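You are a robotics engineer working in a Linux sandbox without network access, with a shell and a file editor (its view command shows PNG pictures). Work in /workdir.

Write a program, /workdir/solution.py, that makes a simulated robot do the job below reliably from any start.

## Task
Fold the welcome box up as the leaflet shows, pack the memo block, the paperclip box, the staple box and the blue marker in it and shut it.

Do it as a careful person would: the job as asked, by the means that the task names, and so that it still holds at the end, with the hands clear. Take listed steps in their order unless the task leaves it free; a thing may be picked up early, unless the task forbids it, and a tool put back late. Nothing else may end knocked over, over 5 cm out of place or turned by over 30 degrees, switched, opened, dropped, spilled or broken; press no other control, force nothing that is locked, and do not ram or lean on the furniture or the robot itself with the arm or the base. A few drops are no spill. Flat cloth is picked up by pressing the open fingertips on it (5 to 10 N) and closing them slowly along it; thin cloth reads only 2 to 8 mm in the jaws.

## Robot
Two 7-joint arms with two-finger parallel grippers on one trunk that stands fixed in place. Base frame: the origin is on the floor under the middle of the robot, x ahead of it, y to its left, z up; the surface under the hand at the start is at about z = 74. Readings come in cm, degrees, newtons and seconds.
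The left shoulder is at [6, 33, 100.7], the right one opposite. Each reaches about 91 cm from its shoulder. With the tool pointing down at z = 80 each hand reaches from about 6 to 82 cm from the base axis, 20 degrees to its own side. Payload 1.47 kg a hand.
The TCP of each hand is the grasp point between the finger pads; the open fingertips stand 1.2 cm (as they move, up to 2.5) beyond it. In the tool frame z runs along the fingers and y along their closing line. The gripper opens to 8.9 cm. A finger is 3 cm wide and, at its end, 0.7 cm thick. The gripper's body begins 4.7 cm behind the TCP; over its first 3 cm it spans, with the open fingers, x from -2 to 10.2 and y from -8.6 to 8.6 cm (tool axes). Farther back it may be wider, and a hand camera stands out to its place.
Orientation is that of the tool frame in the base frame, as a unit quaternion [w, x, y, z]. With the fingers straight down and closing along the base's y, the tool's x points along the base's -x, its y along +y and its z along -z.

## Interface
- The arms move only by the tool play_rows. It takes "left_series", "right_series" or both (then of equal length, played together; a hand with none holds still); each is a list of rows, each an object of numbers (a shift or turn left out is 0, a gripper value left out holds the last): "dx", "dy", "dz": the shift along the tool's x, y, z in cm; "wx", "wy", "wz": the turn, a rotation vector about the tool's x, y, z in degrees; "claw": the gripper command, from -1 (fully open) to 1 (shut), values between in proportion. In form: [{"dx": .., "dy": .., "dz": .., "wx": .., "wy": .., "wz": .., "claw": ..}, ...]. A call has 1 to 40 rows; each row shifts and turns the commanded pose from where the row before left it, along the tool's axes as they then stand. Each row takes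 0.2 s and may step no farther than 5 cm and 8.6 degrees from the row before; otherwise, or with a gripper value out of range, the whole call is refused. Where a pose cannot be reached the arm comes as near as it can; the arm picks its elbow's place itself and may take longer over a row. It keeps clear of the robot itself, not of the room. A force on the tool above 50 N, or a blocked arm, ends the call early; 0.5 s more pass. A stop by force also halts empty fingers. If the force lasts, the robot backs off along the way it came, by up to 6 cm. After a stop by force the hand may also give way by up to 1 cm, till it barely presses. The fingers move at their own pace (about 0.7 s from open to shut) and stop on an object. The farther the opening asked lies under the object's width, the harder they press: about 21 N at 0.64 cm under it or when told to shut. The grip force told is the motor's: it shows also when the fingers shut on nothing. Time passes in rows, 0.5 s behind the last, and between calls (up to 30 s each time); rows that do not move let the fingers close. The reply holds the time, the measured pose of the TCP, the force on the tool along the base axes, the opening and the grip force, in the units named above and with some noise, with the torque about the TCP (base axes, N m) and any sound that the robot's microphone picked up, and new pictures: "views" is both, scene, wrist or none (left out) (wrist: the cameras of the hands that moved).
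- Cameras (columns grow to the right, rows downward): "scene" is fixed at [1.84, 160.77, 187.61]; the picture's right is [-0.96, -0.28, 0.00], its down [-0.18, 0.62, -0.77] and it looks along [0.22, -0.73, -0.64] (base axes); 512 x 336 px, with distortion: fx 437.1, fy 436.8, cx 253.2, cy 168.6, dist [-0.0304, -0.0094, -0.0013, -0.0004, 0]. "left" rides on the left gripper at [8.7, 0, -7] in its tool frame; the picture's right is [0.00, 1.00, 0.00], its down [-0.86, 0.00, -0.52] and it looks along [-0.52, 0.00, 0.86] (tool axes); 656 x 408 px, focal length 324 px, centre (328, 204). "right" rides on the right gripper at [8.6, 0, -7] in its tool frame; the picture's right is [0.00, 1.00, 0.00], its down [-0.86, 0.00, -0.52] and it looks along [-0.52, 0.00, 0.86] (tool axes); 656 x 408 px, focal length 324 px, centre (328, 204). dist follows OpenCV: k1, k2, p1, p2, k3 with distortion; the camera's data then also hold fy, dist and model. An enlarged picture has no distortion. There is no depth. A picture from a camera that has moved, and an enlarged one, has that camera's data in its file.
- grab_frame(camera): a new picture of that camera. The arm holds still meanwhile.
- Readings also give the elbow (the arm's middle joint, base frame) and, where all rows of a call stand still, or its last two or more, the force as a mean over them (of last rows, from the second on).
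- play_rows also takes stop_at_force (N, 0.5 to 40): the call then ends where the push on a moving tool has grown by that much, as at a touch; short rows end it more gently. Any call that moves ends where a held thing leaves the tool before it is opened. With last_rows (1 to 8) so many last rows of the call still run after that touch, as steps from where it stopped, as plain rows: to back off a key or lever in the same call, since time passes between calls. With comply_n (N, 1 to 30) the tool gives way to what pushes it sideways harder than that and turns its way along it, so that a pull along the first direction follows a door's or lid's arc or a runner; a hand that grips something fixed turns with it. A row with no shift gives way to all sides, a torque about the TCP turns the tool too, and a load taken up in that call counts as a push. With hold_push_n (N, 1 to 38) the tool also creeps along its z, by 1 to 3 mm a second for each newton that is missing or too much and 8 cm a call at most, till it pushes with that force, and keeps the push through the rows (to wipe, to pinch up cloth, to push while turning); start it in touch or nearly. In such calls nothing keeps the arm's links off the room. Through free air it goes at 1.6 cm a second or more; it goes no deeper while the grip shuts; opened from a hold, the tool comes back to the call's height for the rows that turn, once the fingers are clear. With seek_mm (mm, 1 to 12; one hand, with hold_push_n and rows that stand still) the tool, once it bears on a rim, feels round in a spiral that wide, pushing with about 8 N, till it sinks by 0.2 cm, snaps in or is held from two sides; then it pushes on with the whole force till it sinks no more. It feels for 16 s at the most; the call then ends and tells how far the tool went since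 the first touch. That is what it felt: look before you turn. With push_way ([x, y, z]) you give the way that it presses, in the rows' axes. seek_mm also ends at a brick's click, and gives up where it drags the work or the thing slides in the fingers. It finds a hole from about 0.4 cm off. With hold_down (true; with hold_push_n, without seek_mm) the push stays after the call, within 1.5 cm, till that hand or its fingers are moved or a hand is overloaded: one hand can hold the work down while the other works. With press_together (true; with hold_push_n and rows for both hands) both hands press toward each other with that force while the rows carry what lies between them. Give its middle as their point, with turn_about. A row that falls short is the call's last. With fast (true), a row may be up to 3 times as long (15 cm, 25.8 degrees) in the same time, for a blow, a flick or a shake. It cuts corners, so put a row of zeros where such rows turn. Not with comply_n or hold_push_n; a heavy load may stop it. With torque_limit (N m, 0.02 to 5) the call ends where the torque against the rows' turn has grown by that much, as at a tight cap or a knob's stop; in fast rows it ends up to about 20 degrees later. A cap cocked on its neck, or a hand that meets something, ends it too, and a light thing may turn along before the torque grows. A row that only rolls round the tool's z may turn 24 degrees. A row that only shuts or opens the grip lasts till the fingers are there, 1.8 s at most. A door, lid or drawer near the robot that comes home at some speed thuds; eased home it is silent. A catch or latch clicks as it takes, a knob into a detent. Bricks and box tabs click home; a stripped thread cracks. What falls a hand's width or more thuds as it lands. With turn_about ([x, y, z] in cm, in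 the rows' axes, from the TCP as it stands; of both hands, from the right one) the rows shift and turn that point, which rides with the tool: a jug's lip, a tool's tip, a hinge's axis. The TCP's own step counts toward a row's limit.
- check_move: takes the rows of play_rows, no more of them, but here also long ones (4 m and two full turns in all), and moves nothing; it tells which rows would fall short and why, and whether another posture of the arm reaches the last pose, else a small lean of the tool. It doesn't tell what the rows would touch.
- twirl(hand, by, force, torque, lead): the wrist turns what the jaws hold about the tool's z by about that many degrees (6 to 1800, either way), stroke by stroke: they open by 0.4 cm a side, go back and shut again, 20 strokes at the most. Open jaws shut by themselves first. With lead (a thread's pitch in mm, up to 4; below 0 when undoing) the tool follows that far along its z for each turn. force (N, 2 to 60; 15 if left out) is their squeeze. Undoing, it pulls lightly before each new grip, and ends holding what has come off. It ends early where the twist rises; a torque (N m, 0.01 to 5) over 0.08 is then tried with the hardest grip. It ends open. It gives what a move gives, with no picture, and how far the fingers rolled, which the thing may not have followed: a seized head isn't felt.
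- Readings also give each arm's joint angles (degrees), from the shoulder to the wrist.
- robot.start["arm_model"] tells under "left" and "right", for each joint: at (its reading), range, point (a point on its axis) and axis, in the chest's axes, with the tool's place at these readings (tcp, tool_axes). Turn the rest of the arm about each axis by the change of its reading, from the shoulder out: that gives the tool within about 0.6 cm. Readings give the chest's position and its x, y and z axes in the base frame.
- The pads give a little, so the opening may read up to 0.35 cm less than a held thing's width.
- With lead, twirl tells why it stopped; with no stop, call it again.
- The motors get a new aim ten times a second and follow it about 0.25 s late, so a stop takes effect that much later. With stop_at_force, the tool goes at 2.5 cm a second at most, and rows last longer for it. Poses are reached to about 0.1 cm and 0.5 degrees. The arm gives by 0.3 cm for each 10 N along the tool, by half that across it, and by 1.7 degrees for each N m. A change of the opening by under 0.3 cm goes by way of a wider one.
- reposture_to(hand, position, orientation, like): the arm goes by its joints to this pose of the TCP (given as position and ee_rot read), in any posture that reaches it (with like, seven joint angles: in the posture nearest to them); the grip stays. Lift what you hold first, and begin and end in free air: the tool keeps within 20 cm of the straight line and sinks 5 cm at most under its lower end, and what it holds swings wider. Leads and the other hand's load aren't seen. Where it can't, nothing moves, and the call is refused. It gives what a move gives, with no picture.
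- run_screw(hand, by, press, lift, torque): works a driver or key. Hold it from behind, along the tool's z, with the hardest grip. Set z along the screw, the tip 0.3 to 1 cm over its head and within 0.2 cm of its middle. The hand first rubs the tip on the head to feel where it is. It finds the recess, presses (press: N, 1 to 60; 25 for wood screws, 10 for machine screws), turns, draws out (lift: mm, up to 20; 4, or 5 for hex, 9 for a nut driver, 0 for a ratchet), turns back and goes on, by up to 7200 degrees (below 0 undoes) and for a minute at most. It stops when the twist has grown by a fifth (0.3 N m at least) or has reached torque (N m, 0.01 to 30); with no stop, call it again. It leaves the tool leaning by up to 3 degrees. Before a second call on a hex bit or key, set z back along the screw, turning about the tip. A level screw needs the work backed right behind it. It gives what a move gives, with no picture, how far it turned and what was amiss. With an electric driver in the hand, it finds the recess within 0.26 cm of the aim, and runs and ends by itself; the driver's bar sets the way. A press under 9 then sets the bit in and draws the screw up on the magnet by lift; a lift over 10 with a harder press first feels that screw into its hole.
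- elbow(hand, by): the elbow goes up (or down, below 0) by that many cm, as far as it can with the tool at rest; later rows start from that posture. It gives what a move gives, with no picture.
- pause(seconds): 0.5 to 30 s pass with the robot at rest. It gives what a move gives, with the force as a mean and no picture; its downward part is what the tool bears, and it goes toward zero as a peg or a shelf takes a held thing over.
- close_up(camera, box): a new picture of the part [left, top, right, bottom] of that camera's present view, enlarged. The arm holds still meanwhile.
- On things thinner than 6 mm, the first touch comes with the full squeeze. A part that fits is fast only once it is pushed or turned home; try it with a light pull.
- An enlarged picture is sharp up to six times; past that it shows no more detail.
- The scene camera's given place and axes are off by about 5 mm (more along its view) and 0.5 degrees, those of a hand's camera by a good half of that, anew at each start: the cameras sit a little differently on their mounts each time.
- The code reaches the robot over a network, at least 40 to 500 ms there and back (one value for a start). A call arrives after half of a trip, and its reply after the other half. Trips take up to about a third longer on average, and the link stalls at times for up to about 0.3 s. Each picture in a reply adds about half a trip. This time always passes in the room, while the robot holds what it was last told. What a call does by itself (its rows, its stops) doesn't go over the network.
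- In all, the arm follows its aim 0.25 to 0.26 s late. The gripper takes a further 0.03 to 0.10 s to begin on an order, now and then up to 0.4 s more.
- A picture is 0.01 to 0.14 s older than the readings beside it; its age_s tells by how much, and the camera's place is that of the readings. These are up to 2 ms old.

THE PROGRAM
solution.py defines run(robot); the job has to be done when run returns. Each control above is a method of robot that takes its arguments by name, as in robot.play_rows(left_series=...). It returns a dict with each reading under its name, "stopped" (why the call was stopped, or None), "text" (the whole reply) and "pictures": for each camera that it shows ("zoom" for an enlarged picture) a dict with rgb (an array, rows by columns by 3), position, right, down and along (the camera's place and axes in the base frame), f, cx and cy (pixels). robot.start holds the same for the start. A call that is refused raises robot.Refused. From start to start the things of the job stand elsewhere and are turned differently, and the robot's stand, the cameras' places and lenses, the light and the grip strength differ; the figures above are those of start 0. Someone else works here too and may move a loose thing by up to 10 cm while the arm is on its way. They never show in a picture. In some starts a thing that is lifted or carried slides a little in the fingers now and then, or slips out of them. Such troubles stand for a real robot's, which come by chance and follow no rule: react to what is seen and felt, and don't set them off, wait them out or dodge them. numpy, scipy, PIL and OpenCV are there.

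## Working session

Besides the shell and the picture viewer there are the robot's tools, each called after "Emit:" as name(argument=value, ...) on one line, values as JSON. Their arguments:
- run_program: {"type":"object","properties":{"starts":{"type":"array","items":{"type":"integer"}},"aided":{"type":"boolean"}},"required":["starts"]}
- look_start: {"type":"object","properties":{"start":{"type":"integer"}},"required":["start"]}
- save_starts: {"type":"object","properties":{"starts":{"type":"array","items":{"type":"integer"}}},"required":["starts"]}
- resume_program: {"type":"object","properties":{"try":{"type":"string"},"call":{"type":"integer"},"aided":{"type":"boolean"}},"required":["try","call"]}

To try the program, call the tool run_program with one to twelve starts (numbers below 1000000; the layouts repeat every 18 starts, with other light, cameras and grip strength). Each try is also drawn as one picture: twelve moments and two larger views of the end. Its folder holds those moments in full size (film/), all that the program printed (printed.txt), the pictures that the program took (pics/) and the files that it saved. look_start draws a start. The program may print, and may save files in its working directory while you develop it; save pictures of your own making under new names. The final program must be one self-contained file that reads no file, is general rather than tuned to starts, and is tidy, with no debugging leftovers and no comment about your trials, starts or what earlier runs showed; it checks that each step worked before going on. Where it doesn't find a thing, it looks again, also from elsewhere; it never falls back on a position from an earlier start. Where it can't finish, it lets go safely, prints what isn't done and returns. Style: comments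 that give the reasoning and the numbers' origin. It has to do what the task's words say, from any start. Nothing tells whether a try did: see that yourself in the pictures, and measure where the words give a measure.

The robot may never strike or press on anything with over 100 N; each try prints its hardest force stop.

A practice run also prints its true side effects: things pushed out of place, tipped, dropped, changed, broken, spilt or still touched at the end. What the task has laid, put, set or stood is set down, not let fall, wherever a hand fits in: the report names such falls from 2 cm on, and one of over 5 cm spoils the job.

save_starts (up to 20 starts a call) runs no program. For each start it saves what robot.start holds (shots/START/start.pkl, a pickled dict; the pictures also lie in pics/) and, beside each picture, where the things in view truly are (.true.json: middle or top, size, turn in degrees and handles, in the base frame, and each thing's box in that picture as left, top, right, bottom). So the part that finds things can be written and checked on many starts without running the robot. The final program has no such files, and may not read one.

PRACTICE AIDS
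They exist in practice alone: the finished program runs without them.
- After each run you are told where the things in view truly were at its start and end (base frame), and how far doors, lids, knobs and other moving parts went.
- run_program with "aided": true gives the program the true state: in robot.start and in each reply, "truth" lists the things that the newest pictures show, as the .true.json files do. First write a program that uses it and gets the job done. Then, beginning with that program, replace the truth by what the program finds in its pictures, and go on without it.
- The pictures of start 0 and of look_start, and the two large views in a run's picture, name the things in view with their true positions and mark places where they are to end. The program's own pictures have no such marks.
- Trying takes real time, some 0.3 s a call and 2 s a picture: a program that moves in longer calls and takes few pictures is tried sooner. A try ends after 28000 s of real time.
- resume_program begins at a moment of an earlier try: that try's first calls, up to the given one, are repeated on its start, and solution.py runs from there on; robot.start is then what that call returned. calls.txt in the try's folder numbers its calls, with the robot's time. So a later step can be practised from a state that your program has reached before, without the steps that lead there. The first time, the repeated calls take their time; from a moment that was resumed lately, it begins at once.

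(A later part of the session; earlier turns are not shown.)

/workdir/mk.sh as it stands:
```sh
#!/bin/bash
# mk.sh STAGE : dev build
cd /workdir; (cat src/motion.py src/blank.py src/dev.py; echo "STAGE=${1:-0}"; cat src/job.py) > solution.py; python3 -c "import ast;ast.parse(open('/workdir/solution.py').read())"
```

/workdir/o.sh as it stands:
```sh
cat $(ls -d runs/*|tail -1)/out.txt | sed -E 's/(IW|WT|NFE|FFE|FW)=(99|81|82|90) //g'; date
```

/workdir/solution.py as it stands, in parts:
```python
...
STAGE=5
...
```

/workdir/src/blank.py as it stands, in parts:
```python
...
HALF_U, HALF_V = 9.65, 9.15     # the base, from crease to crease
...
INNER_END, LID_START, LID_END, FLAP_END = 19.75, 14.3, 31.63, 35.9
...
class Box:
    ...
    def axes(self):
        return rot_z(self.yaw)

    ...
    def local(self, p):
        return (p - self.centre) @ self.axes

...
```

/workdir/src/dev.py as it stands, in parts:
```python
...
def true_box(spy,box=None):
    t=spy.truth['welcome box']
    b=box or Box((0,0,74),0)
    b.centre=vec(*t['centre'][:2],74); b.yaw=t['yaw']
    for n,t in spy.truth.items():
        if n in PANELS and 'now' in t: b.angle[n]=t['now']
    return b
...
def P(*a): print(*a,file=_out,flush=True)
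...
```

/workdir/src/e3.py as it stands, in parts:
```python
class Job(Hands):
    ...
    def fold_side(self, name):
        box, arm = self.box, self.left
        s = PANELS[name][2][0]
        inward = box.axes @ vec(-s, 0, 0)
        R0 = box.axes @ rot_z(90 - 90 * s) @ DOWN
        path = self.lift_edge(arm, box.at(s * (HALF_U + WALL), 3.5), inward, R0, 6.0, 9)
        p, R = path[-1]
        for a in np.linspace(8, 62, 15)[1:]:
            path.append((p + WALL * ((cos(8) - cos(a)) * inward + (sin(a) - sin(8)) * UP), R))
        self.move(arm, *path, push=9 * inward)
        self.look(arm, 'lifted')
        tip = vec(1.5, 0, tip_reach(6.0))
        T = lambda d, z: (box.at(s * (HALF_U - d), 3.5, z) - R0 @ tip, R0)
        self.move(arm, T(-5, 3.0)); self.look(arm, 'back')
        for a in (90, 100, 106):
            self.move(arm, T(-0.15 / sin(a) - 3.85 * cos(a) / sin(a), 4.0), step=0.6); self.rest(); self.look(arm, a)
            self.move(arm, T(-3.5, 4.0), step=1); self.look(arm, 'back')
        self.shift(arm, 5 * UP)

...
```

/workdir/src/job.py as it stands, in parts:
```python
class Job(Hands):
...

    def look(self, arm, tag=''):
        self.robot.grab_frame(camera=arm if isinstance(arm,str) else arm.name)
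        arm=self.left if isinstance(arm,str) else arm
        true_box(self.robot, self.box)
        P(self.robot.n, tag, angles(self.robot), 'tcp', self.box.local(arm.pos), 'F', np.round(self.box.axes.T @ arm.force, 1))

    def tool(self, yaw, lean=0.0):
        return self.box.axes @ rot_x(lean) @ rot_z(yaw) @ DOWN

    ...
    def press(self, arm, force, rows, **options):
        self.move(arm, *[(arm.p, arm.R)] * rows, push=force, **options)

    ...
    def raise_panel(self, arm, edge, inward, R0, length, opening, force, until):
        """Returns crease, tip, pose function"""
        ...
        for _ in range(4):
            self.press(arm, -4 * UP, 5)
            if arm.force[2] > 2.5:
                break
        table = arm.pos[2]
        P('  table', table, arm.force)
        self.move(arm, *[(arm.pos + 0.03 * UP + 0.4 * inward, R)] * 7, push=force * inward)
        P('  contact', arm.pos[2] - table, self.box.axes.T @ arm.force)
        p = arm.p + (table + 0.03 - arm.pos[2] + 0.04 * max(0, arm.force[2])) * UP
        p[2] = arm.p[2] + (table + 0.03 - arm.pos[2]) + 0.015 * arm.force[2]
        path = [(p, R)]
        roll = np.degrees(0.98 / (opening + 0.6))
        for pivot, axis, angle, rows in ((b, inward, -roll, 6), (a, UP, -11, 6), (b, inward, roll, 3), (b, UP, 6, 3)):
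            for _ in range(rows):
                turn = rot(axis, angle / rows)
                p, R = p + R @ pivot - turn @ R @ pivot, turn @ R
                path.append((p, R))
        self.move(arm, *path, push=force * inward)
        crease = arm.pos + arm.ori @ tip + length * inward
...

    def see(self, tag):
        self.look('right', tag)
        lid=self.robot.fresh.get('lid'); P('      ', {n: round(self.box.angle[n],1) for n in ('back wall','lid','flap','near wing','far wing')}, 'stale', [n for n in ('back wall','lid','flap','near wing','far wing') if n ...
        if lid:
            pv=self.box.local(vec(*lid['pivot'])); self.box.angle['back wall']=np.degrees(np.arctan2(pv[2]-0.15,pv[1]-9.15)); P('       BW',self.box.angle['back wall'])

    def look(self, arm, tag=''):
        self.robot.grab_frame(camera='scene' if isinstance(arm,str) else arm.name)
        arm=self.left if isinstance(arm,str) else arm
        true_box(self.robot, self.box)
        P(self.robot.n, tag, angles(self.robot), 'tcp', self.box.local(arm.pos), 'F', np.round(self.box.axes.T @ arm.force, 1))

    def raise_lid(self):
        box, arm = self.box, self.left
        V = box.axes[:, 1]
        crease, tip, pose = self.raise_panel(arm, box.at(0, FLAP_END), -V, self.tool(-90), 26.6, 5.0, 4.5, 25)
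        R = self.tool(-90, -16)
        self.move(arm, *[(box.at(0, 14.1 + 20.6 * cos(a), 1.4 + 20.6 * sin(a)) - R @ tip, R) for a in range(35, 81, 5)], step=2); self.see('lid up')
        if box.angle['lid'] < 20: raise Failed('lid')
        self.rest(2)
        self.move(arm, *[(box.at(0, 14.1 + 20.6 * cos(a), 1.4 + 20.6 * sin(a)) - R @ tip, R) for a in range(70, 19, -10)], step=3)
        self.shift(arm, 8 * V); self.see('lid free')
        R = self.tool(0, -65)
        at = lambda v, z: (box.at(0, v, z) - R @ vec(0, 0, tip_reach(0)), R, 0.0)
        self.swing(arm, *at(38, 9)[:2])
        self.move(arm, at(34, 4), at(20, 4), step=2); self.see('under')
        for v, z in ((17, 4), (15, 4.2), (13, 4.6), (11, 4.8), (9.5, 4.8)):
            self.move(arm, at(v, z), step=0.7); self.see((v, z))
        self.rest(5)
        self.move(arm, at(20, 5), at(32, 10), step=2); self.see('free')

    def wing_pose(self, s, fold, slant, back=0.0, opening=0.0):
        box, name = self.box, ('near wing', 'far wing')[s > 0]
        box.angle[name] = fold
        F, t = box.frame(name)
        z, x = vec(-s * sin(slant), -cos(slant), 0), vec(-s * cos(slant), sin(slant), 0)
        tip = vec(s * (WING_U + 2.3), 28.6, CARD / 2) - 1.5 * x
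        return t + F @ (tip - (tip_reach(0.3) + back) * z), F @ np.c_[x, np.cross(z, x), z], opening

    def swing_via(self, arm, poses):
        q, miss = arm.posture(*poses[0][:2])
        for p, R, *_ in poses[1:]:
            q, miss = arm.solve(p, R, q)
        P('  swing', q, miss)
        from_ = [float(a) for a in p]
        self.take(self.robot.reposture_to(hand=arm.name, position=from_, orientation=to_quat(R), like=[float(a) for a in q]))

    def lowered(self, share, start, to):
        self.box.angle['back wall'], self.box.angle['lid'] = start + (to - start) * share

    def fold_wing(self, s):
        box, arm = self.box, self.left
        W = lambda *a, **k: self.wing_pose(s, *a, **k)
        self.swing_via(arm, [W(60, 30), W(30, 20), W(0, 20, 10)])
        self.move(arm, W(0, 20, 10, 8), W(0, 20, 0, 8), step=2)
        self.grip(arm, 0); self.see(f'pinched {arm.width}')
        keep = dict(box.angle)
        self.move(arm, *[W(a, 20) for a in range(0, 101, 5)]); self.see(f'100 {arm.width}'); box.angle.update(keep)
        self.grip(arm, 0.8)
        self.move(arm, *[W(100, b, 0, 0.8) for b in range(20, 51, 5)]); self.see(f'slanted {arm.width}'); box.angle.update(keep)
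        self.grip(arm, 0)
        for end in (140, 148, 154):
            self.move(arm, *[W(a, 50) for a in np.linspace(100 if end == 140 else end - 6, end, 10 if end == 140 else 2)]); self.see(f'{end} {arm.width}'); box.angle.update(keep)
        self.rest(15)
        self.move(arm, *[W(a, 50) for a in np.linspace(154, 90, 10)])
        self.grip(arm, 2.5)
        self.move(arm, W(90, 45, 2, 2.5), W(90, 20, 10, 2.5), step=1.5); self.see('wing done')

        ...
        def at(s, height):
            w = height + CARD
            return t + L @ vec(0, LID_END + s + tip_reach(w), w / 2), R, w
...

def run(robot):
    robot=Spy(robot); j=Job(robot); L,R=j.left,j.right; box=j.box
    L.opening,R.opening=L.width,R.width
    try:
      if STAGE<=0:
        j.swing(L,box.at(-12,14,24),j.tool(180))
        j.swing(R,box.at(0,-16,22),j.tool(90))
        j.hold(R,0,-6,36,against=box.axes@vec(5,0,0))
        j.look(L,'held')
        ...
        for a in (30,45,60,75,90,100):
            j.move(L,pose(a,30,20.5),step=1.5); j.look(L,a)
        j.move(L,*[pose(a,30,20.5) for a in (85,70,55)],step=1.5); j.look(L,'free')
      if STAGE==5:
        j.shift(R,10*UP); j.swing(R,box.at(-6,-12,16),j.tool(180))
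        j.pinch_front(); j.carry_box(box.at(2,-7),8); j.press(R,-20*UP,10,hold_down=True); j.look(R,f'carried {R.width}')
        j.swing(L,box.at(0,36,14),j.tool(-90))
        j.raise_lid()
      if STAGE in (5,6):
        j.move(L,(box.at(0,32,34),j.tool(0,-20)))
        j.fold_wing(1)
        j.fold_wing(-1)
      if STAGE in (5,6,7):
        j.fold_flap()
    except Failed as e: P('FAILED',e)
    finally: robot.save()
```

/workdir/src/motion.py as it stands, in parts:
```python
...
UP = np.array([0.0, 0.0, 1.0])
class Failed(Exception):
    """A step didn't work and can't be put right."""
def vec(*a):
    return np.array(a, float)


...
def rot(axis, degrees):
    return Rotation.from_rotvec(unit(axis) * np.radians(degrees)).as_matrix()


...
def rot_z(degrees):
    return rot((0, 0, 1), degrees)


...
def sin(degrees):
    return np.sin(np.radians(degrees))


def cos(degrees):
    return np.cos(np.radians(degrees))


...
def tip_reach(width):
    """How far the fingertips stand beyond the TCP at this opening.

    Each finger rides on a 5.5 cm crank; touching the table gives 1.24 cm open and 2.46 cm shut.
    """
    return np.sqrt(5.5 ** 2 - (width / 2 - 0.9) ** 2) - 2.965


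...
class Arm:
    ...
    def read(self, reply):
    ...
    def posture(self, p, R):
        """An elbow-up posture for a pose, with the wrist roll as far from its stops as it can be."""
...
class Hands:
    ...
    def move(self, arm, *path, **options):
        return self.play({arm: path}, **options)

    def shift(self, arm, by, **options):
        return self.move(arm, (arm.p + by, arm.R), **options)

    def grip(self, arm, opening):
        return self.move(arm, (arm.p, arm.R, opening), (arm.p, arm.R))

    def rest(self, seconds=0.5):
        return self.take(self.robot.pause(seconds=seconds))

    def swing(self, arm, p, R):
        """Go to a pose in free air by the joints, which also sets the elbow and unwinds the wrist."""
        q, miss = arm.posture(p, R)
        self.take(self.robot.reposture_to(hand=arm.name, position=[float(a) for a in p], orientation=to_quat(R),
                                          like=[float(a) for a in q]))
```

```bash
cd /workdir && python3 - <<'E'
s=open('src/job.py').read()
s=s.replace("""def run(robot):""","""    def probe(self, force, split, name='flap'):
        box, arm = self.box, self.left
        inward, R0, opening, edge = -box.axes[:, 1], self.tool(-90), 5.0, box.at(0, FLAP_END)
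        def st(tag):
            self.robot.grab_frame(camera='left'); f=self.robot.fresh.get(name)
            P('  ',self.robot.n, tag, 'z', f and f['centre'][2], f and f['now'], 'tcp', box.local(arm.pos), 'F', box.axes.T @ arm.force)
        x = 1.5 * np.sign(inward @ R0[:, 0])
        y = (opening / 2 + 0.3) * np.sign(np.cross(UP, inward) @ R0[:, 1])
        a, b = vec(x, -y, tip_reach(opening)), vec(x, y, tip_reach(opening))
        R = rot_z(5) @ R0
        self.move(arm, (arm.p - 2 * inward, arm.R), (edge + R0 @ vec(0, -y, 0) - 0.7 * inward - R @ a + 0.4 * UP, R, opening))
        for _ in range(4):
            self.press(arm, -4 * UP, 5)
            if arm.force[2] > 2.5:
                break
        table = arm.pos[2]
        P('force', force, split); st('table')
        self.move(arm, *[(arm.pos + 0.03 * UP + 0.4 * inward, R)] * 7, push=force * inward); st('contact')
        p = arm.p.copy()
        p[2] = arm.p[2] + (table + 0.03 - arm.pos[2]) + 0.015 * arm.force[2]
        path = [(p, R)]
        roll = np.degrees(0.98 / (opening + 0.6))
        for pivot, axis, angle, rows in ((b, inward, -roll, 6), (a, UP, -11, 6), (b, inward, roll, 3), (b, UP, 6, 3)):
            for _ in range(rows):
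                turn = rot(axis, angle / rows)
                p, R = p + R @ pivot - turn @ R @ pivot, turn @ R
                path.append((p, R))
            if split:
                self.move(arm, *path, push=force * inward); st(angle); path = []; p = arm.p.copy()
        if path:
            self.move(arm, *path, push=force * inward); st('all')
        self.move(arm, *[(arm.p + k * 0.3 * UP, arm.R) for k in range(1, 6)], push=force * inward); st('up 1.5')

def run(robot):""")
s=s.replace("""    except Failed as e""","""      if STAGE==9:
        for f,sp in ((4.5,1),(8,1),(4.5,0),(8,0),(6,0)): j.probe(f,sp)
    except Failed as e""")
open('src/job.py','w').write(s)
E
./mk.sh 9
```

```text
(no output)
```

Emit:
resume_program(try="026_start6", call=185, aided=true)

```text
start 6: the program crashed; ended at 309 s after 0 calls; force stops 0; side effects: pack front is still touched; pack inner is still touched; picture: runs/027_start6/film.png
truly, at the start (base frame, cm): welcome box middle [45.5, 6.1, 74.1], turned 15.0 degrees; memo block middle [51.8, -34.4, 75.3], turned -83.0 degrees; welcome box inside top [45.5, 6.2, 74.3], turned 15.0 degrees; paperclip box middle [54.1, -24.9, 75.4], turned -167.0 degrees; staple box middle [46.7, -26.6, 75.3], turned -174.0 degrees; blue marker middle [53.6, -43.0, 75.3], turned 102.0 degrees; blue marker cap middle [48.9, -43.9, 75.3], turned 102.0 degrees; welcome box front wall middle [48.6, -5.3, 74.1], turned to -0.0 degrees (shut 90.0, open 0.0); welcome box wall top middle [49.3, -8.0, 74.1], turned to -0.0 degrees (shut 90.0, open 0.0); welcome box inner wall middle [50.0, -10.8, 74.1], turned to -0.0 degrees (shut 90.0, open 0.0); welcome box left front ear middle [36.8, -8.4, 74.1], turned to -0.0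 degrees (shut 90.0, open 0.0); welcome box left side middle [33.7, 2.9, 74.1], turned to 0.0 degrees (shut 90.0, open 0.0); welcome box right front ear middle [60.4, -2.1, 74.1], turned to -0.0 degrees (shut 90.0, open 0.0); stationery tray middle [51.7, -33.9, 74.7], turned -171.0 degrees; blue plug middle [58.3, -52.8, 74.6], turned 0.0 degrees; welcome box right side middle [57.3, 9.2, 74.1], turned to 0.0 degrees (shut 90.0, open 0.0)
truly, at the end (base frame, cm): welcome box middle [45.6, 1.5, 74.2], turned 8.0 degrees; memo block middle [51.8, -34.4, 75.3], turned -83.0 degrees; welcome box inside top [45.6, 1.6, 74.3], turned 8.0 degrees; paperclip box middle [54.1, -24.9, 75.4], turned -167.0 degrees; blue marker middle [53.6, -43.0, 75.3], turned 102.0 degrees; welcome box inner wall middle [46.8, -7.0, 76.8], turned to 99.4 degrees (shut 90.0, open 0.0); welcome box front wall middle [46.9, -7.6, 76.7], turned to 89.7 degrees (shut 90.0, open 0.0); welcome box wall top middle [46.9, -7.3, 79.3], turned to 81.1 degrees (shut 90.0, open 0.0); welcome box left front ear middle [40.3, -8.2, 76.6], turned to 89.6 degrees (shut 90.0, open 0.0); welcome box lid flap middle [40.9, 34.8, 74.2], turned to 0.0 degrees (shut 90.0, open 0.0); welcome box left side middle [36.1, 0.1, 76.7], turned to 91.5 degrees (shut 90.0, open 0.0); welcome box right side middle [55.2, 2.8, 76.7], turned to 88.8 degrees (shut 90.0, open 0.0); welcome box lid middle [42.4, 24.2, 74.2], turned to 0.1 degrees (shut 90.0, open 0.0); welcome box left back ear middle [37.7, 9.1, 76.6], turned to 92.9 degrees (shut 90.0, open 0.0); welcome box left lid wing middle [31.2, 22.9, 74.2], turned to 0.1 degrees (shut 90.0, open 0.0); welcome box right lid wing middle [53.4, 26.1, 74.2], turned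 to 0.0 degrees (shut 90.0, open 0.0)
truly, parts that move: welcome box front wall turns from 90 (shut) to 0 (open) degrees: -0 at the start, -0 to 89.7 on the way, 89.7 at the end; welcome box wall top turns from 90 (shut) to 0 (open) degrees: -0 at the start, -0 to 81.1 on the way, 81.1 at the end; welcome box inner wall turns from 90 (shut) to 0 (open) degrees: -0 at the start, -0 to 99.4 on the way, 99.4 at the end; welcome box left front ear turns from 90 (shut) to 0 (open) degrees: -0 at the start, -0 to 89.8 on the way, 89.6 at the end; welcome box left side turns from 90 (shut) to 0 (open) degrees: 0 at the start, 0 to 91.5 on the way, 91.5 at the end; welcome box right front ear turns from 90 (shut) to 0 (open) degrees: -0 at the start, -0 to -0 on the way, -0 at the end; welcome box right side turns from 90 (shut) to 0 (open) degrees: 0 at the start, 0 to 88.8 on the way, 88.8 at the end; welcome box left back ear turns from 90 (shut) to 0 (open) degrees: 93 at the start, 92.9 to 93 on the way, 92.9 at the end
Traceback (most recent call last):
  File "solution.py", line 694, in run
    robot=Spy(robot); j=Job(robot); L,R=j.left,j.right; box=j.box
                        ~~~^^^^^^^
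  File "solution.py", line 369, in __init__
    self.box = true_box(robot)
               ~~~~~~~~^^^^^^^
  File "solution.py", line 355, in true_box
    t=spy.truth['welcome box']
      ~~~~~~~~~^^^^^^^^^^^^^^^
KeyError: 'welcome box'
```

```bash
cd /workdir && sh o.sh
```

```text
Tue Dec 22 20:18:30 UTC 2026
```

```bash
cd /workdir && python3 - <<'E'
s=open('src/job.py').read()
s=s.replace("""        self.box = true_box(robot)
""","""        for c in ('scene','right','left'):
            if 'welcome box' not in robot.truth: robot.grab_frame(camera=c)
        self.box = true_box(robot)
""")
open('src/job.py','w').write(s)
E
./mk.sh 9
```

```text
(no output)
```

Emit:
resume_program(try="026_start6", call=185, aided=true)

```text
start 6: the program ran to its end; ended at 370 s after 59 calls; force stops 0; side effects: pack is still touched; pack front is still touched; pack inner is still touched; pack flap is still touched; picture: runs/028_start6/film.png
truly, at the start (base frame, cm): welcome box middle [45.5, 6.1, 74.1], turned 15.0 degrees; memo block middle [51.8, -34.4, 75.3], turned -83.0 degrees; welcome box inside top [45.5, 6.2, 74.3], turned 15.0 degrees; paperclip box middle [54.1, -24.9, 75.4], turned -167.0 degrees; staple box middle [46.7, -26.6, 75.3], turned -174.0 degrees; blue marker middle [53.6, -43.0, 75.3], turned 102.0 degrees; blue marker cap middle [48.9, -43.9, 75.3], turned 102.0 degrees; welcome box front wall middle [48.6, -5.3, 74.1], turned to -0.0 degrees (shut 90.0, open 0.0); welcome box wall top middle [49.3, -8.0, 74.1], turned to -0.0 degrees (shut 90.0, open 0.0); welcome box inner wall middle [50.0, -10.8, 74.1], turned to -0.0 degrees (shut 90.0, open 0.0); welcome box left front ear middle [36.8, -8.4, 74.1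], turned to -0.0 degrees (shut 90.0, open 0.0); welcome box left side middle [33.7, 2.9, 74.1], turned to 0.0 degrees (shut 90.0, open 0.0); welcome box right front ear middle [60.4, -2.1, 74.1], turned to -0.0 degrees (shut 90.0, open 0.0); stationery tray middle [51.7, -33.9, 74.7], turned -171.0 degrees; blue plug middle [58.3, -52.8, 74.6], turned 0.0 degrees; welcome box right side middle [57.3, 9.2, 74.1], turned to 0.0 degrees (shut 90.0, open 0.0)
truly, at the end (base frame, cm): welcome box middle [45.8, 1.3, 74.1], turned 8.0 degrees; memo block middle [51.8, -34.4, 75.3], turned -83.0 degrees; welcome box inside top [45.8, 1.4, 74.3], turned 8.0 degrees; paperclip box middle [54.1, -24.9, 75.4], turned -167.0 degrees; blue marker middle [53.6, -43.0, 75.3], turned 102.0 degrees; welcome box inner wall middle [47.0, -7.2, 76.8], turned to 99.1 degrees (shut 90.0, open 0.0); welcome box front wall middle [47.1, -7.8, 76.7], turned to 89.9 degrees (shut 90.0, open 0.0); welcome box wall top middle [47.0, -7.5, 79.3], turned to 81.3 degrees (shut 90.0, open 0.0); welcome box lid flap middle [41.3, 34.5, 76.4], turned to -0.0 degrees (shut 90.0, open 0.0); welcome box left side middle [36.3, 0.0, 76.7], turned to 91.4 degrees (shut 90.0, open 0.0); welcome box lid middle [42.7, 23.9, 75.3], turned to 3.6 degrees (shut 90.0, open 0.0); welcome box right side middle [55.4, 2.6, 76.7], turned to 88.9 degrees (shut 90.0, open 0.0); welcome box left back ear middle [38.0, 8.9, 76.6], turned to 92.9 degrees (shut 90.0, open 0.0); welcome box left lid wing middle [31.6, 22.7, 75.3], turned to 0.1 degrees (shut 90.0, open 0.0); welcome box right lid wing middle [53.8, 25.8, 75.3], turned to 0.1 degrees (shut 90.0, open 0.0); welcome box right back ear middle [51.4, 10.9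, 76.8], turned to 91.3 degrees (shut 90.0, open 0.0)
truly, parts that move: welcome box front wall turns from 90 (shut) to 0 (open) degrees: -0 at the start, -0 to 89.9 on the way, 89.9 at the end; welcome box wall top turns from 90 (shut) to 0 (open) degrees: -0 at the start, -0 to 81.3 on the way, 81.3 at the end; welcome box inner wall turns from 90 (shut) to 0 (open) degrees: -0 at the start, -0 to 99.4 on the way, 99.1 at the end; welcome box left front ear turns from 90 (shut) to 0 (open) degrees: -0 at the start, -0 to -0 on the way, -0 at the end; welcome box left side turns from 90 (shut) to 0 (open) degrees: 0 at the start, 0 to 91.5 on the way, 91.4 at the end; welcome box right front ear turns from 90 (shut) to 0 (open) degrees: -0 at the start, -0 to -0 on the way, -0 at the end; welcome box right side turns from 90 (shut) to 0 (open) degrees: 0 at the start, 0 to 88.9 on the way, 88.9 at the end; welcome box lid flap turns from 90 (shut) to 0 (open) degrees: 0 at the start, 0 to 0 on the way, -0 at the end
```

```bash
cd /workdir && sh o.sh
```

```text
force 4.5 1
   4 table z 74.1 0.0 tcp [-0.21 38.35  2.29] F [-0.73  0.07  2.8 ]
   6 contact z 74.2 -0.0 tcp [-0.25 37.58  2.28] F [-0.25  1.78  2.4 ]
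   8 -10.026761414789407 z 75.1 -0.0 tcp [ 0.17 37.55  2.78] F [-0.48  3.8   1.3 ]
   10 -11 z 74.1 -0.0 tcp [ 0.54 37.47  2.79] F [ 0.88 11.29  2.  ]
   12 10.026761414789407 z 74.1 -0.0 tcp [ 0.09 37.5   2.33] F [1.18 4.78 1.8 ]
   14 6 z 74.2 -0.0 tcp [-0.14 37.23  2.35] F [0.19 2.09 1.1 ]
   16 up 1.5 z 75.5 -0.0 tcp [-0.15 37.19  3.78] F [1.15 3.17 0.8 ]
force 8 1
   19 table z 74.2 -0.0 tcp [-0.15 38.27  2.25] F [-0.67  0.15  3.06]
   21 contact z 74.1 -0.0 tcp [-0.17 37.51  2.28] F [0.43 5.63 2.28]
   23 -10.026761414789407 z 75.1 0.0 tcp [ 0.27 37.49  2.77] F [0.42 7.31 2.2 ]
   25 -11 z 75.1 0.0 tcp [ 0.64 37.31  2.76] F [ 1.99 12.75  1.4 ]
   27 10.026761414789407 z 75.1 0.0 tcp [ 0.25 37.39  2.33] F [2.27 8.97 0.2 ]
   29 6 z 75.1 0.0 tcp [-0.   37.07  2.32] F [-0.04  6.87  2.9 ]
   31 up 1.5 z 76.4 0.0 tcp [ 0.01 36.99  3.76] F [1.26 7.5  0.6 ]
force 4.5 0
   34 table z 74.2 0.0 tcp [-0.07 38.14  2.25] F [-0.46 -0.04  2.96]
   36 contact z 74.2 -0.0 tcp [-0.14 37.4   2.3 ] F [0.05 1.71 3.34]
   38 all z 74.2 -0.0 tcp [ 0.11 37.11  2.34] F [0.6  2.84 2.8 ]
   40 up 1.5 z 75.3 -0.0 tcp [ 0.07 37.04  3.67] F [0.19 5.63 0.7 ]
force 8 0
   43 table z 74.2 -0.0 tcp [-0.19 38.4   2.28] F [-0.63  0.27  2.62]
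   45 contact z 74.2 -0.0 tcp [-0.19 37.41  2.29] F [-0.34  3.89  2.61]
   47 all z 75.1 -0.0 tcp [ 0.09 37.07  2.33] F [-0.09  6.58  3.  ]
   49 up 1.5 z 76.4 -0.0 tcp [ 0.04 36.93  3.73] F [1.17 6.9  1.2 ]
force 6 0
   53 table z 74.2 -0.0 tcp [-0.08 38.22  2.27] F [-0.65  0.23  4.41]
   55 contact z 74.2 -0.0 tcp [-0.13 37.33  2.32] F [0.33 4.27 0.17]
   57 all z 75.1 -0.0 tcp [ 0.17 37.02  2.34] F [0.55 6.79 2.9 ]
   59 up 1.5 z 76.4 -0.0 tcp [ 0.13 36.92  3.81] F [0.34 6.01 0.3 ]
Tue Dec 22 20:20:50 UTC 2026
```

```bash
cd /workdir && python3 - <<'E'
s=open('src/job.py').read()
s=s.replace("""        self.move(arm, *[(arm.pos + 0.03 * UP + 0.4 * inward, R)] * 7, push=force * inward)
        P('  contact'""","""        self.move(arm, *[(arm.pos + 0.05 * UP + 0.4 * inward, R)] * 7, push=9 * inward)
        P('  contact'""")
s=s.replace("""        p = arm.p + (table + 0.03 - arm.pos[2] + 0.04 * max(0, arm.force[2])) * UP
        p[2] = arm.p[2] + (table + 0.03 - arm.pos[2]) + 0.015 * arm.force[2]
""","""        p = vec(*arm.p[:2], table + 0.05)
""")
s=s.replace("""        self.move(arm, *path, push=force * inward)
        crease =""","""        self.move(arm, *path, push=9 * inward)
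        crease =""")
s=s.replace("""      if STAGE in (5,6):
""","""      if STAGE==5.5:
        j.raise_lid()
      if STAGE in (5,5.5,6):
""").replace("(5,6,7)","(5,5.5,6,7)")
open('src/job.py','w').write(s)
E
./mk.sh 5.5
```

```text
(no output)
```

Emit:
resume_program(try="026_start6", call=185, aided=true)

```text
start 6: the program crashed; ended at 441 s after 73 calls; force stops 0; side effects: pack is still touched; pack front is still touched; pack inner is still touched; picture: runs/029_start6/film.png
truly, at the start (base frame, cm): welcome box middle [45.5, 6.1, 74.1], turned 15.0 degrees; memo block middle [51.8, -34.4, 75.3], turned -83.0 degrees; welcome box inside top [45.5, 6.2, 74.3], turned 15.0 degrees; paperclip box middle [54.1, -24.9, 75.4], turned -167.0 degrees; staple box middle [46.7, -26.6, 75.3], turned -174.0 degrees; blue marker middle [53.6, -43.0, 75.3], turned 102.0 degrees; blue marker cap middle [48.9, -43.9, 75.3], turned 102.0 degrees; welcome box front wall middle [48.6, -5.3, 74.1], turned to -0.0 degrees (shut 90.0, open 0.0); welcome box wall top middle [49.3, -8.0, 74.1], turned to -0.0 degrees (shut 90.0, open 0.0); welcome box inner wall middle [50.0, -10.8, 74.1], turned to -0.0 degrees (shut 90.0, open 0.0); welcome box left front ear middle [36.8, -8.4, 74.1], turned to -0.0 degrees (shut 90.0, open 0.0); welcome box left side middle [33.7, 2.9, 74.1], turned to 0.0 degrees (shut 90.0, open 0.0); welcome box right front ear middle [60.4, -2.1, 74.1], turned to -0.0 degrees (shut 90.0, open 0.0); stationery tray middle [51.7, -33.9, 74.7], turned -171.0 degrees; blue plug middle [58.3, -52.8, 74.6], turned 0.0 degrees; welcome box right side middle [57.3, 9.2, 74.1], turned to 0.0 degrees (shut 90.0, open 0.0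)
truly, at the end (base frame, cm): welcome box middle [46.0, 1.7, 74.1], turned 9.0 degrees; memo block middle [51.8, -34.4, 75.3], turned -83.0 degrees; welcome box inside top [45.9, 1.9, 74.3], turned 9.0 degrees; paperclip box middle [54.1, -24.9, 75.4], turned -167.0 degrees; staple box middle [46.7, -26.6, 75.3], turned -174.0 degrees; blue marker middle [53.6, -43.0, 75.3], turned 102.0 degrees; welcome box inner wall middle [47.2, -6.7, 76.8], turned to 98.5 degrees (shut 90.0, open 0.0); welcome box front wall middle [47.3, -7.4, 76.7], turned to 89.6 degrees (shut 90.0, open 0.0); welcome box wall top middle [47.3, -7.0, 79.3], turned to 82.0 degrees (shut 90.0, open 0.0); welcome box left front ear middle [40.7, -8.0, 76.6], turned to 89.6 degrees (shut 90.0, open 0.0); welcome box right front ear middle [54.0, -6.0, 76.8], turned to 89.6 degrees (shut 90.0, open 0.0); welcome box left side middle [36.5, 0.3, 76.7], turned to 91.3 degrees (shut 90.0, open 0.0); welcome box right side middle [55.6, 3.2, 76.7], turned to 88.9 degrees (shut 90.0, open 0.0); welcome box lid flap middle [42.4, 25.2, 89.7], turned to -66.4 degrees (shut 90.0, open 0.0); welcome box left lid wing middle [34.2, 16.4, 83.1], turned to 83.6 degrees (shut 90.0, open 0.0); welcome box left back ear middle [38.0, 9.3, 76.6], turned to 92.8 degrees (shut 90.0, open 0.0)
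truly, parts that move: welcome box front wall turns from 90 (shut) to 0 (open) degrees: -0 at the start, -0 to 90.4 on the way, 89.6 at the end; welcome box wall top turns from 90 (shut) to 0 (open) degrees: -0 at the start, -0 to 82 on the way, 82 at the end; welcome box inner wall turns from 90 (shut) to 0 (open) degrees: -0 at the start, -0 to 99.4 on the way, 98.5 at the end; welcome box left front ear turns from 90 (shut) to 0 (open) degrees: -0 at the start, -0 to 89.8 on the way, 89.6 at the end; welcome box left side turns from 90 (shut) to 0 (open) degrees: 0 at the start, 0 to 91.5 on the way, 91.3 at the end; welcome box right front ear turns from 90 (shut) to 0 (open) degrees: -0 at the start, -0 to 89.9 on the way, 89.6 at the end; welcome box right side turns from 90 (shut) to 0 (open) degrees: 0 at the start, 0 to 88.9 on the way, 88.9 at the end; welcome box lid flap turns from 90 (shut) to 0 (open) degrees: 0 at the start, -140 to 2.9 on the way, -66.4 at the end
Traceback (most recent call last):
  File "solution.py", line 761, in run
    j.fold_flap()
    ~~~~~~~~~~~^^
  File "solution.py", line 638, in fold_flap
    self.swing_via(arm, [F(0, None, 8)])
    ~~~~~~~~~~~~~~^^^^^^^^^^^^^^^^^^^^^^
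  File "solution.py", line 597, in swing_via
    from_ = [float(a) for a in p]
                               ^
UnboundLocalError: cannot access local variable 'p' where it is not associated with a value
```

```bash
cd /workdir && sh o.sh
```

```text
  table 76.29 [-0.9  -0.09  3.07]
  contact 0.009999999999990905 [-0.19  6.79  0.35]
6 lifted NS=92 lid=2 FS=89 NBE=93 FBE=91 box[45.8, 1.3, 74.1],8.0,0 tcp [-0.25 37.25  2.37] F [1.1 7.4 0.4]
8 raised flap=2 NS=92 lid=12 FS=89 NBE=93 box[45.8, 1.3, 74.3],8.0,1 tcp [-0.28 35.74 12.07] F [ 0.1  0.9 -0.7]
10 lid up flap=3 NS=92 lid=65 FS=89 box[45.8, 1.3, 74.3],8.0,1 tcp [ 0.   19.7  23.48] F [-0.2 -0.1  0.9]
       {'back wall': 0.0, 'lid': 65.2, 'flap': 2.9, 'near wing': 0.0, 'far wing': 0.0} stale ['back wall', 'far wing']
       BW 17.29442896740545
14 lid free NS=92 flap=1 FS=89 NBE=93 FBE=91 box[45.9, 1.3, 74.2],8.0,0 tcp [ 0.02 43.7  10.15] F [-0.2  0.1  0.1]
       {'back wall': np.float64(17.3), 'lid': 65.2, 'flap': 1.4, 'near wing': 0.0, 'far wing': 0.0} stale ['back wall', 'lid', 'near wing', 'far wing']
17 under lid=58 flap=-140 NS=91 box[46.1, 0.9, 74.1],8.0,0 tcp [ 0.02 22.95  5.12] F [0.6 6.  4.4]
       {'back wall': np.float64(17.3), 'lid': 57.6, 'flap': -140.0, 'near wing': 0.0, 'far wing': 0.0} stale ['back wall']
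       BW -0.5642266374159549
19 (17, 4) lid=55 BW=6 NS=91 flap=-66 box[46.1, 1.1, 74.2],8.0,0 tcp [-0.23 19.05  5.07] F [-0.4  1.4 -0.6]
       {'back wall': 6.4, 'lid': 55.0, 'flap': -66.4, 'near wing': 0.0, 'far wing': 0.0} stale ['far wing']
       BW 6.182585080322277
21 (15, 4.2) lid=72 BW=8 NS=91 NBE=93 FBE=91 box[46.1, 1.1, 74.1],8.0,0 tcp [ 0.07 17.4   5.24] F [-0.2  3.4  1.3]
       {'back wall': 8.2, 'lid': 71.8, 'flap': -66.4, 'near wing': 0.0, 'far wing': 0.0} stale ['flap', 'near wing', 'far wing']
       BW 8.425670862741143
23 (13, 4.6) lid=97 BW=14 NBE=93 FBE=91 NS=91 box[46.1, 1.1, 74.2],8.0,0 tcp [ 0.02 15.27  5.78] F [0.6 2.9 0.6]
       {'back wall': 13.5, 'lid': 96.7, 'flap': -66.4, 'near wing': 0.0, 'far wing': 0.0} stale ['flap', 'near wing', 'far wing']
       BW 15.213318102102695
25 (11, 4.8) lid=123 BW=10 NBE=93 FBE=91 NS=91 box[46.1, 1.1, 74.1],8.0,0 tcp [ 0.01 13.29  5.85] F [0.2 2.5 0.4]
       {'back wall': 10.0, 'lid': 122.6, 'flap': -66.4, 'near wing': 0.0, 'far wing': 0.0} stale ['flap', 'near wing', 'far wing']
       BW 9.529669843505777
27 (9.5, 4.8) lid=131 BW=9 NBE=93 FBE=91 NS=91 box[46.1, 1.1, 74.1],7.0,0 tcp [-0.16 12.14  5.82] F [-2.3 11.1  4.9]
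       {'back wall': 8.7, 'lid': 131.4, 'flap': -66.4, 'near wing': 0.0, 'far wing': 0.0} stale ['flap', 'near wing', 'far wing']
       BW 8.424073288852423
30 free NS=91 flap=-66 FS=89 lid=70 NBE=93 box[46.1, 1.2, 74.1],8.0,0 tcp [ 0.5  34.16 11.04] F [-0.5  0.3 -0.3]
       {'back wall': 8.7, 'lid': 69.8, 'flap': -66.4, 'near wing': 0.0, 'far wing': 0.0} stale ['back wall', 'near wing', 'far wing']
       BW 0.5642266374159223
  swing [ 19.81  33.14 -32.5   73.88  34.64  99.75 171.  ] 0.3937759165095779
35 pinched 0.27 NS=91 flap=-66 FS=89 lid=71 box[46.1, 1.2, 74.1],8.0,0 tcp [13.84 19.65 15.46] F [ 0.  -0.1 -0.1]
       {'back wall': 8.7, 'lid': 70.7, 'flap': -66.4, 'near wing': 0.0, 'far wing': -0.5} stale ['back wall', 'near wing']
       BW 0.5534330687273645
37 100 0.32 FW=100 flap=-66 NS=91 lid=72 FS=89 box[46.0, 1.3, 74.1],8.0,0 tcp [ 8.42 15.21 16.95] F [3.7 1.3 2.2]
       {'back wall': 8.7, 'lid': 71.5, 'flap': -66.4, 'near wing': 0.0, 'far wing': 100.0} stale ['back wall', 'near wing']
       BW -0.5626843437183495
40 slanted 0.81 FW=89 NS=91 lid=69 flap=-66 FBE=91 box[45.8, 1.5, 74.1],9.0,0 tcp [ 8.75 13.93 15.67] F [2.4 0.2 0.8]
       {'back wall': 8.7, 'lid': 69.3, 'flap': -66.4, 'near wing': 0.0, 'far wing': 89.1} stale ['back wall', 'near wing']
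       BW -0.5704525352596542
43 140 0.34 FW=139 lid=66 flap=-66 NS=91 FBE=91 box[45.9, 1.6, 74.2],8.0,0 tcp [ 4.8  15.84 15.23] F [ 2.7 -0.8  0.2]
       {'back wall': 8.7, 'lid': 66.4, 'flap': -66.4, 'near wing': 0.0, 'far wing': 139.0} stale ['back wall', 'near wing']
       BW 2.811254023076839
45 148 0.39 FW=146 flap=-66 lid=67 NS=91 FBE=91 box[46.1, 1.7, 74.2],7.0,0 tcp [ 4.31 16.43 15.01] F [-2.5 -2.4 -0.5]
       {'back wall': 8.7, 'lid': 66.6, 'flap': -66.4, 'near wing': 0.0, 'far wing': 146.5} stale ['back wall', 'near wing']
       BW 3.877760549783535
47 154 0.51 FW=145 flap=-66 lid=64 NS=91 FBE=91 box[46.3, 1.7, 74.2],6.0,0 tcp [ 4.16 17.19 14.88] F [ 3.2 -0.2 -0.2]
       {'back wall': 8.7, 'lid': 63.7, 'flap': -66.4, 'near wing': 0.0, 'far wing': 145.3} stale ['back wall', 'near wing']
       BW 3.895861032734794
52 wing done IW=98 NS=91 FS=89 flap=-66 FW=86 NBE=93 box[46.1, 1.7, 74.2],7.0,0 tcp [ 9.64 14.75 26.91] F [-0.1 -0.6  0.5]
       {'back wall': 8.7, 'lid': 63.7, 'flap': -66.4, 'near wing': 0.0, 'far wing': 85.7} stale ['back wall', 'lid', 'near wing']
  swing [ 51.27 -85.68 -16.35 170.63 -23.83  69.32  59.83] 5.167343269280015e-05
56 pinched 0.28 IW=98 NS=91 flap=-66 FS=89 lid=73 box[46.1, 1.7, 74.1],7.0,0 tcp [-13.68  19.18  16.3 ] F [-0.7  0.1  0.2]
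       {'back wall': 8.7, 'lid': 73.0, 'flap': -66.4, 'near wing': 0.2, 'far wing': 85.7} stale ['back wall', 'far wing']
       BW -0.5670330296034791
58 100 0.34 IW=98 NW=100 flap=-66 NS=91 lid=74 FS=89 box[46.1, 1.6, 74.1],7.0,0 tcp [-8.39 14.77 17.56] F [-7.1  0.8 14.1]
       {'back wall': 8.7, 'lid': 74.2, 'flap': -66.4, 'near wing': 100.0, 'far wing': 85.7} stale ['back wall', 'far wing']
       BW -0.5561082702663692
61 slanted 0.86 IW=98 NW=93 NS=91 lid=70 flap=-66 NBE=93 box[46.1, 1.6, 74.1],7.0,0 tcp [-8.42 14.09 14.98] F [-3.7  0.6  1.4]
       {'back wall': 8.7, 'lid': 69.5, 'flap': -66.4, 'near wing': 93.0, 'far wing': 85.7} stale ['back wall', 'far wing']
       BW -0.5561082702663692
64 140 0.32 IW=98 NW=140 lid=65 flap=-66 NS=91 NBE=93 box[46.0, 1.7, 74.3],8.0,1 tcp [-4.99 15.55 15.14] F [-1.8 -0.4 -0.2]
       {'back wall': 8.7, 'lid': 64.6, 'flap': -66.4, 'near wing': 140.1, 'far wing': 85.7} stale ['back wall', 'far wing']
       BW 8.402905164382945
66 148 0.38 IW=98 NW=146 lid=65 flap=-66 NS=91 NBE=93 box[45.9, 1.8, 74.3],8.0,1 tcp [-4.76 16.   14.98] F [-1.9 -2.  -1.2]
       {'back wall': 8.7, 'lid': 64.8, 'flap': -66.4, 'near wing': 146.4, 'far wing': 85.7} stale ['back wall', 'far wing']
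       BW 8.357738246415137
68 154 0.65 IW=98 NW=143 lid=62 flap=-66 NS=91 NBE=93 box[45.8, 1.8, 74.3],9.0,1 tcp [-4.56 16.66 14.78] F [-6.9 -0.3 -1.8]
       {'back wall': 8.7, 'lid': 61.8, 'flap': -66.4, 'near wing': 142.6, 'far wing': 85.7} stale ['back wall', 'far wing']
       BW 8.332765831437573
73 wing done IW=98 NS=91 FS=89 flap=-66 NW=84 NBE=93 box[46.0, 1.7, 74.1],9.0,0 tcp [-9.48 14.57 26.87] F [1.2 0.3 0.2]
       {'back wall': 8.7, 'lid': 61.8, 'flap': -66.4, 'near wing': 83.6, 'far wing': 85.7} stale ['back wall', 'lid', 'far wing']
  swing [  25.95  -27.03  -21.29  133.87   10.12   66.62 -168.25] 4.512321868956933e-05
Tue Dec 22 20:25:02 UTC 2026
```

```bash
cd /workdir && python3 - <<'E'
s=open('src/job.py').read()
a=s.index("    def raise_lid"); b=s.index("    def wing_pose")
s=s[:a]+'''    def raise_lid(self):
        box, arm = self.box, self.left
        V = box.axes[:, 1]
        crease, tip, pose = self.raise_panel(arm, box.at(0, FLAP_END), -V, self.tool(-90), 26.6, 5.0, 4.5, 25)
        def at(v, z, lean):
            R = self.tool(-90, -lean)
            return box.at(0, v, z) - R @ tip, R
        self.move(arm, *[at(14.1 + 20.6 * cos(a), 1.4 + 20.6 * sin(a), np.interp(a, (55, 75), (16, 35))) for a in range(35, 76, 5)], step=2); self.see('lid up')
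        if box.angle['lid'] < 20: raise Failed('lid')
        self.move(arm, at(15.6, 2.3, 35), step=2); self.see('down')
        self.move(arm, *[at(15.0, 2.0, 35)] * 6, push=-10 * V); self.see('pushed')
        ahead = (arm.p - arm.pos) @ V * V
        start = box.local(arm.pos + arm.ori @ tip) - vec(0, HALF_V, 0.15)
        r, a0 = np.linalg.norm(start[1:]), np.degrees(np.arctan2(start[2], start[1]))
        P('  r', r, a0)
        arc = lambda a, r=r: at(HALF_V + r * cos(a), 0.15 + r * sin(a), 35)
        for lo, hi in ((a0, 35), (35, 55)):
            self.move(arm, *[(p + ahead, R) for p, R in map(arc, np.linspace(lo, hi, 8))], push=-10 * V); self.see(f'arc {hi}')
        self.move(arm, arc(62), arc(70, 5.6), arc(78, 5.0), arc(87, 4.5), step=0.5); self.see('arc 87')
        self.rest(5)
        self.move(arm, at(13, 4.5, 35), at(18, 6, 35), at(24, 20, 30), step=2); self.see('free')

    def shut(self):
        box, L, R = self.box, self.left, self.right
        self.grip(R, 4); self.shift(R, -7 * R.R[:, 2]); self.shift(R, -10 * box.axes[:, 1])
        Rt = self.tool(-90, 55)
        stop = lambda v, z: (box.at(0, v, z) - Rt @ vec(1.5, 0, tip_reach(8)), Rt, 8.0)
        self.swing(R, *stop(-16, 9)[:2])
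        self.move(R, stop(-11, 4), stop(-9.35, 4), step=1.5); self.see('stop')
        tip = vec(-1.5, 0, tip_reach(6))
        def at(wall, lid, r=3.0, off=0.0):
            e = wall + lid
            Rt = self.tool(-90, -np.interp(e, (125, 180), (35, -10)))
            p = vec(0, HALF_V + 5.15 * cos(wall) + r * cos(e) + (0.15 + off) * sin(e), 0.15 + 5.15 * sin(wall) + r * sin(e) - (0.15 + off) * cos(e))
            return box.at(*p) - Rt @ tip, Rt, 6.0
        w0, l0 = box.angle['back wall'], box.angle['lid']
        self.swing(L, box.at(0, 34, 26), self.tool(-90, -35))
        self.move(L, at(w0, l0, 5, 8), at(w0, l0, 3, 1), step=2); self.see('behind')
        prev = (w0, l0)
        for st in ((70, l0), (87, max(l0, 35)), (89, 45), (89, 55), (89, 65), (89, 75), (89, 82), (90, 90)):
            self.move(L, *[at(*(np.array(prev) + (np.array(st) - prev) * k / 4)) for k in range(1, 5)], step=0.4, turn=4); self.see(st); prev = st
            self.robot.grab_frame(camera='right')
        self.shift(L, 3 * UP); self.see('let go')
        Rt = self.tool(-90)
        self.move(L, (box.at(0, 3, 16), Rt), (box.at(0, -5.5, 13), Rt)); self.move(L, (box.at(0, -5.5, 8.2), Rt), step=0.5)
        self.press(L, -15 * UP, 10); self.see('pressed')
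        self.shift(L, 8 * UP); self.see('shut'); self.rest(10); self.see('10 s')
        self.shift(R, -5 * box.axes[:, 1] + 5 * UP); self.robot.grab_frame(camera='right')

'''+s[b:]
s=s.replace("""        q, miss = arm.posture(*poses[0][:2])
        for p, R, *_ in poses[1:]:""","""        q, miss = arm.posture(*poses[0][:2])
        for p, R, *_ in poses:""")
s=s.replace("""        self.grip(arm, 0); self.see(f'pinched {arm.width}')
        keep = dict(box.angle)
""","""        keep = dict(box.angle)
        self.grip(arm, 0); self.see(f'pinched {arm.width}'); box.angle.update(keep)
""")
s=s.replace("""        self.grip(arm, 0); self.see(f'pinched {arm.width}')
        keep = dict(box.angle); e =""","""        keep = dict(box.angle)
        self.grip(arm, 0); self.see(f'pinched {arm.width}'); box.angle.update(keep)
        e =""")
s=s.replace("for end in (140, 148, 154):","for end in (140, 148):").replace("np.linspace(154, 90, 10)","np.linspace(148, 90, 10)")
s=s.replace("""    except Failed as e""","""      if STAGE==8:
        j.see('start'); j.shut()
    except Failed as e""")
s=s.replace("""'stale', [n for n in ('back wall','lid','flap','near wing','far wing') if n not in self.robot.fresh])""","""'stale', [n for n in ('back wall','lid','flap','near wing','far wing') if n not in self.robot.fresh])""")
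a=s.index("    def see"); b=s.index("    def look(self, arm, tag=''):\n        self.robot.grab_frame(camera='scene'")
s=s[:a]+'''    def see(self, tag):
        names = ('back wall', 'lid', 'flap', 'near wing', 'far wing', 'near side', 'far side')
        self.robot.grab_frame(camera='scene'); true_box(self.robot, self.box); F = self.robot.fresh
        if 'lid' in F:
            pv = self.box.local(vec(*F['lid']['pivot'])); self.box.angle['back wall'] = float(np.degrees(np.arctan2(pv[2] - 0.15, pv[1] - 9.15)))
        b = self.robot.truth['welcome box']; L = self.left
        P(self.robot.n, tag, ' '.join(f"{''.join(w[0] for w in n.split()).upper()}={self.box.angle[n]:.0f}{'' if n in F or (n == 'back wall' and 'lid' in F) else '?'}" for n in names),
          b['centre'], b['yaw'], b['tilt'], 'tcp', self.box.local(L.pos), 'F', np.round(self.box.axes.T @ L.force, 1))

'''+s[b:]
open('src/job.py','w').write(s)
E
./mk.sh 5.5
```

```text
(no output)
```

Emit:
resume_program(try="026_start6", call=185, aided=true)

```text
start 6: the program crashed; ended at 392 s after 45 calls; force stops 1, the hardest at 50 N; side effects: pack front is still touched; pack inner is still touched; picture: runs/030_start6/film.png
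truly, at the start (base frame, cm): welcome box middle [45.5, 6.1, 74.1], turned 15.0 degrees; memo block middle [51.8, -34.4, 75.3], turned -83.0 degrees; welcome box inside top [45.5, 6.2, 74.3], turned 15.0 degrees; paperclip box middle [54.1, -24.9, 75.4], turned -167.0 degrees; staple box middle [46.7, -26.6, 75.3], turned -174.0 degrees; blue marker middle [53.6, -43.0, 75.3], turned 102.0 degrees; blue marker cap middle [48.9, -43.9, 75.3], turned 102.0 degrees; welcome box front wall middle [48.6, -5.3, 74.1], turned to -0.0 degrees (shut 90.0, open 0.0); welcome box wall top middle [49.3, -8.0, 74.1], turned to -0.0 degrees (shut 90.0, open 0.0); welcome box inner wall middle [50.0, -10.8, 74.1], turned to -0.0 degrees (shut 90.0, open 0.0); welcome box left front ear middle [36.8, -8.4, 74.1], turned to -0.0 degrees (shut 90.0, open 0.0); welcome box left side middle [33.7, 2.9, 74.1], turned to 0.0 degrees (shut 90.0, open 0.0); welcome box right front ear middle [60.4, -2.1, 74.1], turned to -0.0 degrees (shut 90.0, open 0.0); stationery tray middle [51.7, -33.9, 74.7], turned -171.0 degrees; blue plug middle [58.3, -52.8, 74.6], turned 0.0 degrees; welcome box right side middle [57.3, 9.2, 74.1], turned to 0.0 degrees (shut 90.0, open 0.0)
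truly, at the end (base frame, cm): welcome box middle [45.8, 1.4, 74.2], turned 8.0 degrees; memo block middle [51.8, -34.4, 75.3], turned -83.0 degrees; welcome box inside top [45.8, 1.6, 74.3], turned 8.0 degrees; paperclip box middle [54.1, -24.9, 75.4], turned -167.0 degrees; staple box middle [46.7, -26.6, 75.3], turned -174.0 degrees; blue marker middle [53.6, -43.0, 75.3], turned 102.0 degrees; welcome box inner wall middle [47.0, -7.0, 76.8], turned to 98.1 degrees (shut 90.0, open 0.0); welcome box front wall middle [47.1, -7.7, 76.7], turned to 89.6 degrees (shut 90.0, open 0.0); welcome box wall top middle [47.0, -7.3, 79.3], turned to 82.4 degrees (shut 90.0, open 0.0); welcome box left front ear middle [40.4, -8.2, 76.6], turned to 89.6 degrees (shut 90.0, open 0.0); welcome box right front ear middle [53.7, -6.4, 76.8], turned to 89.6 degrees (shut 90.0, open 0.0); welcome box left side middle [36.3, 0.1, 76.7], turned to 91.4 degrees (shut 90.0, open 0.0); welcome box right side middle [55.4, 2.7, 76.7], turned to 88.9 degrees (shut 90.0, open 0.0); welcome box lid flap middle [42.9, 22.9, 94.1], turned to -1.5 degrees (shut 90.0, open 0.0); welcome box left back ear middle [38.0, 9.1, 76.6], turned to 92.8 degrees (shut 90.0, open 0.0); welcome box right lid wing middle [52.9, 18.1, 85.4], turned to 87.3 degrees (shut 90.0, open 0.0)
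truly, parts that move: welcome box front wall turns from 90 (shut) to 0 (open) degrees: -0 at the start, -0 to 90.3 on the way, 89.6 at the end; welcome box wall top turns from 90 (shut) to 0 (open) degrees: -0 at the start, -0 to 82.4 on the way, 82.4 at the end; welcome box inner wall turns from 90 (shut) to 0 (open) degrees: -0 at the start, -0 to 99.4 on the way, 98.1 at the end; welcome box left front ear turns from 90 (shut) to 0 (open) degrees: -0 at the start, -0 to 89.8 on the way, 89.6 at the end; welcome box left side turns from 90 (shut) to 0 (open) degrees: 0 at the start, 0 to 91.5 on the way, 91.4 at the end; welcome box right front ear turns from 90 (shut) to 0 (open) degrees: -0 at the start, -0 to 89.8 on the way, 89.6 at the end; welcome box right side turns from 90 (shut) to 0 (open) degrees: 0 at the start, 0 to 88.9 on the way, 88.9 at the end; welcome box lid flap turns from 90 (shut) to 0 (open) degrees: 0 at the start, -1.5 to 2.8 on the way, -1.5 at the end
Traceback (most recent call last):
  File "solution.py", line 793, in run
    j.fold_wing(-1)
    ~~~~~~~~~~~^^^^
  File "solution.py", line 639, in fold_wing
    self.swing_via(arm, [W(60, 30), W(30, 20), W(0, 20, 10)])
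    ~~~~~~~~~~~~~~^^^^^^^^^^^^^^^^^^^^^^^^^^^^^^^^^^^^^^^^^^^
  File "solution.py", line 631, in swing_via
    self.take(self.robot.reposture_to(hand=arm.name, position=from_, orientation=to_quat(R), like=[float(a) for a in q]))
              ~~~~~~~~~~~~~~~~~~~~~~~^^^^^^^^^^^^^^^^^^^^^^^^^^^^^^^^^^^^^^^^^^^^^^^^^^^^^^^^^^^^^^^^^^^^^^^^^^^^^^^^^^^
  File "solution.py", line 342, in g
    r=f(**kw); s.n+=1; s._see(r)
Refused: it found no way there; nothing moved
```

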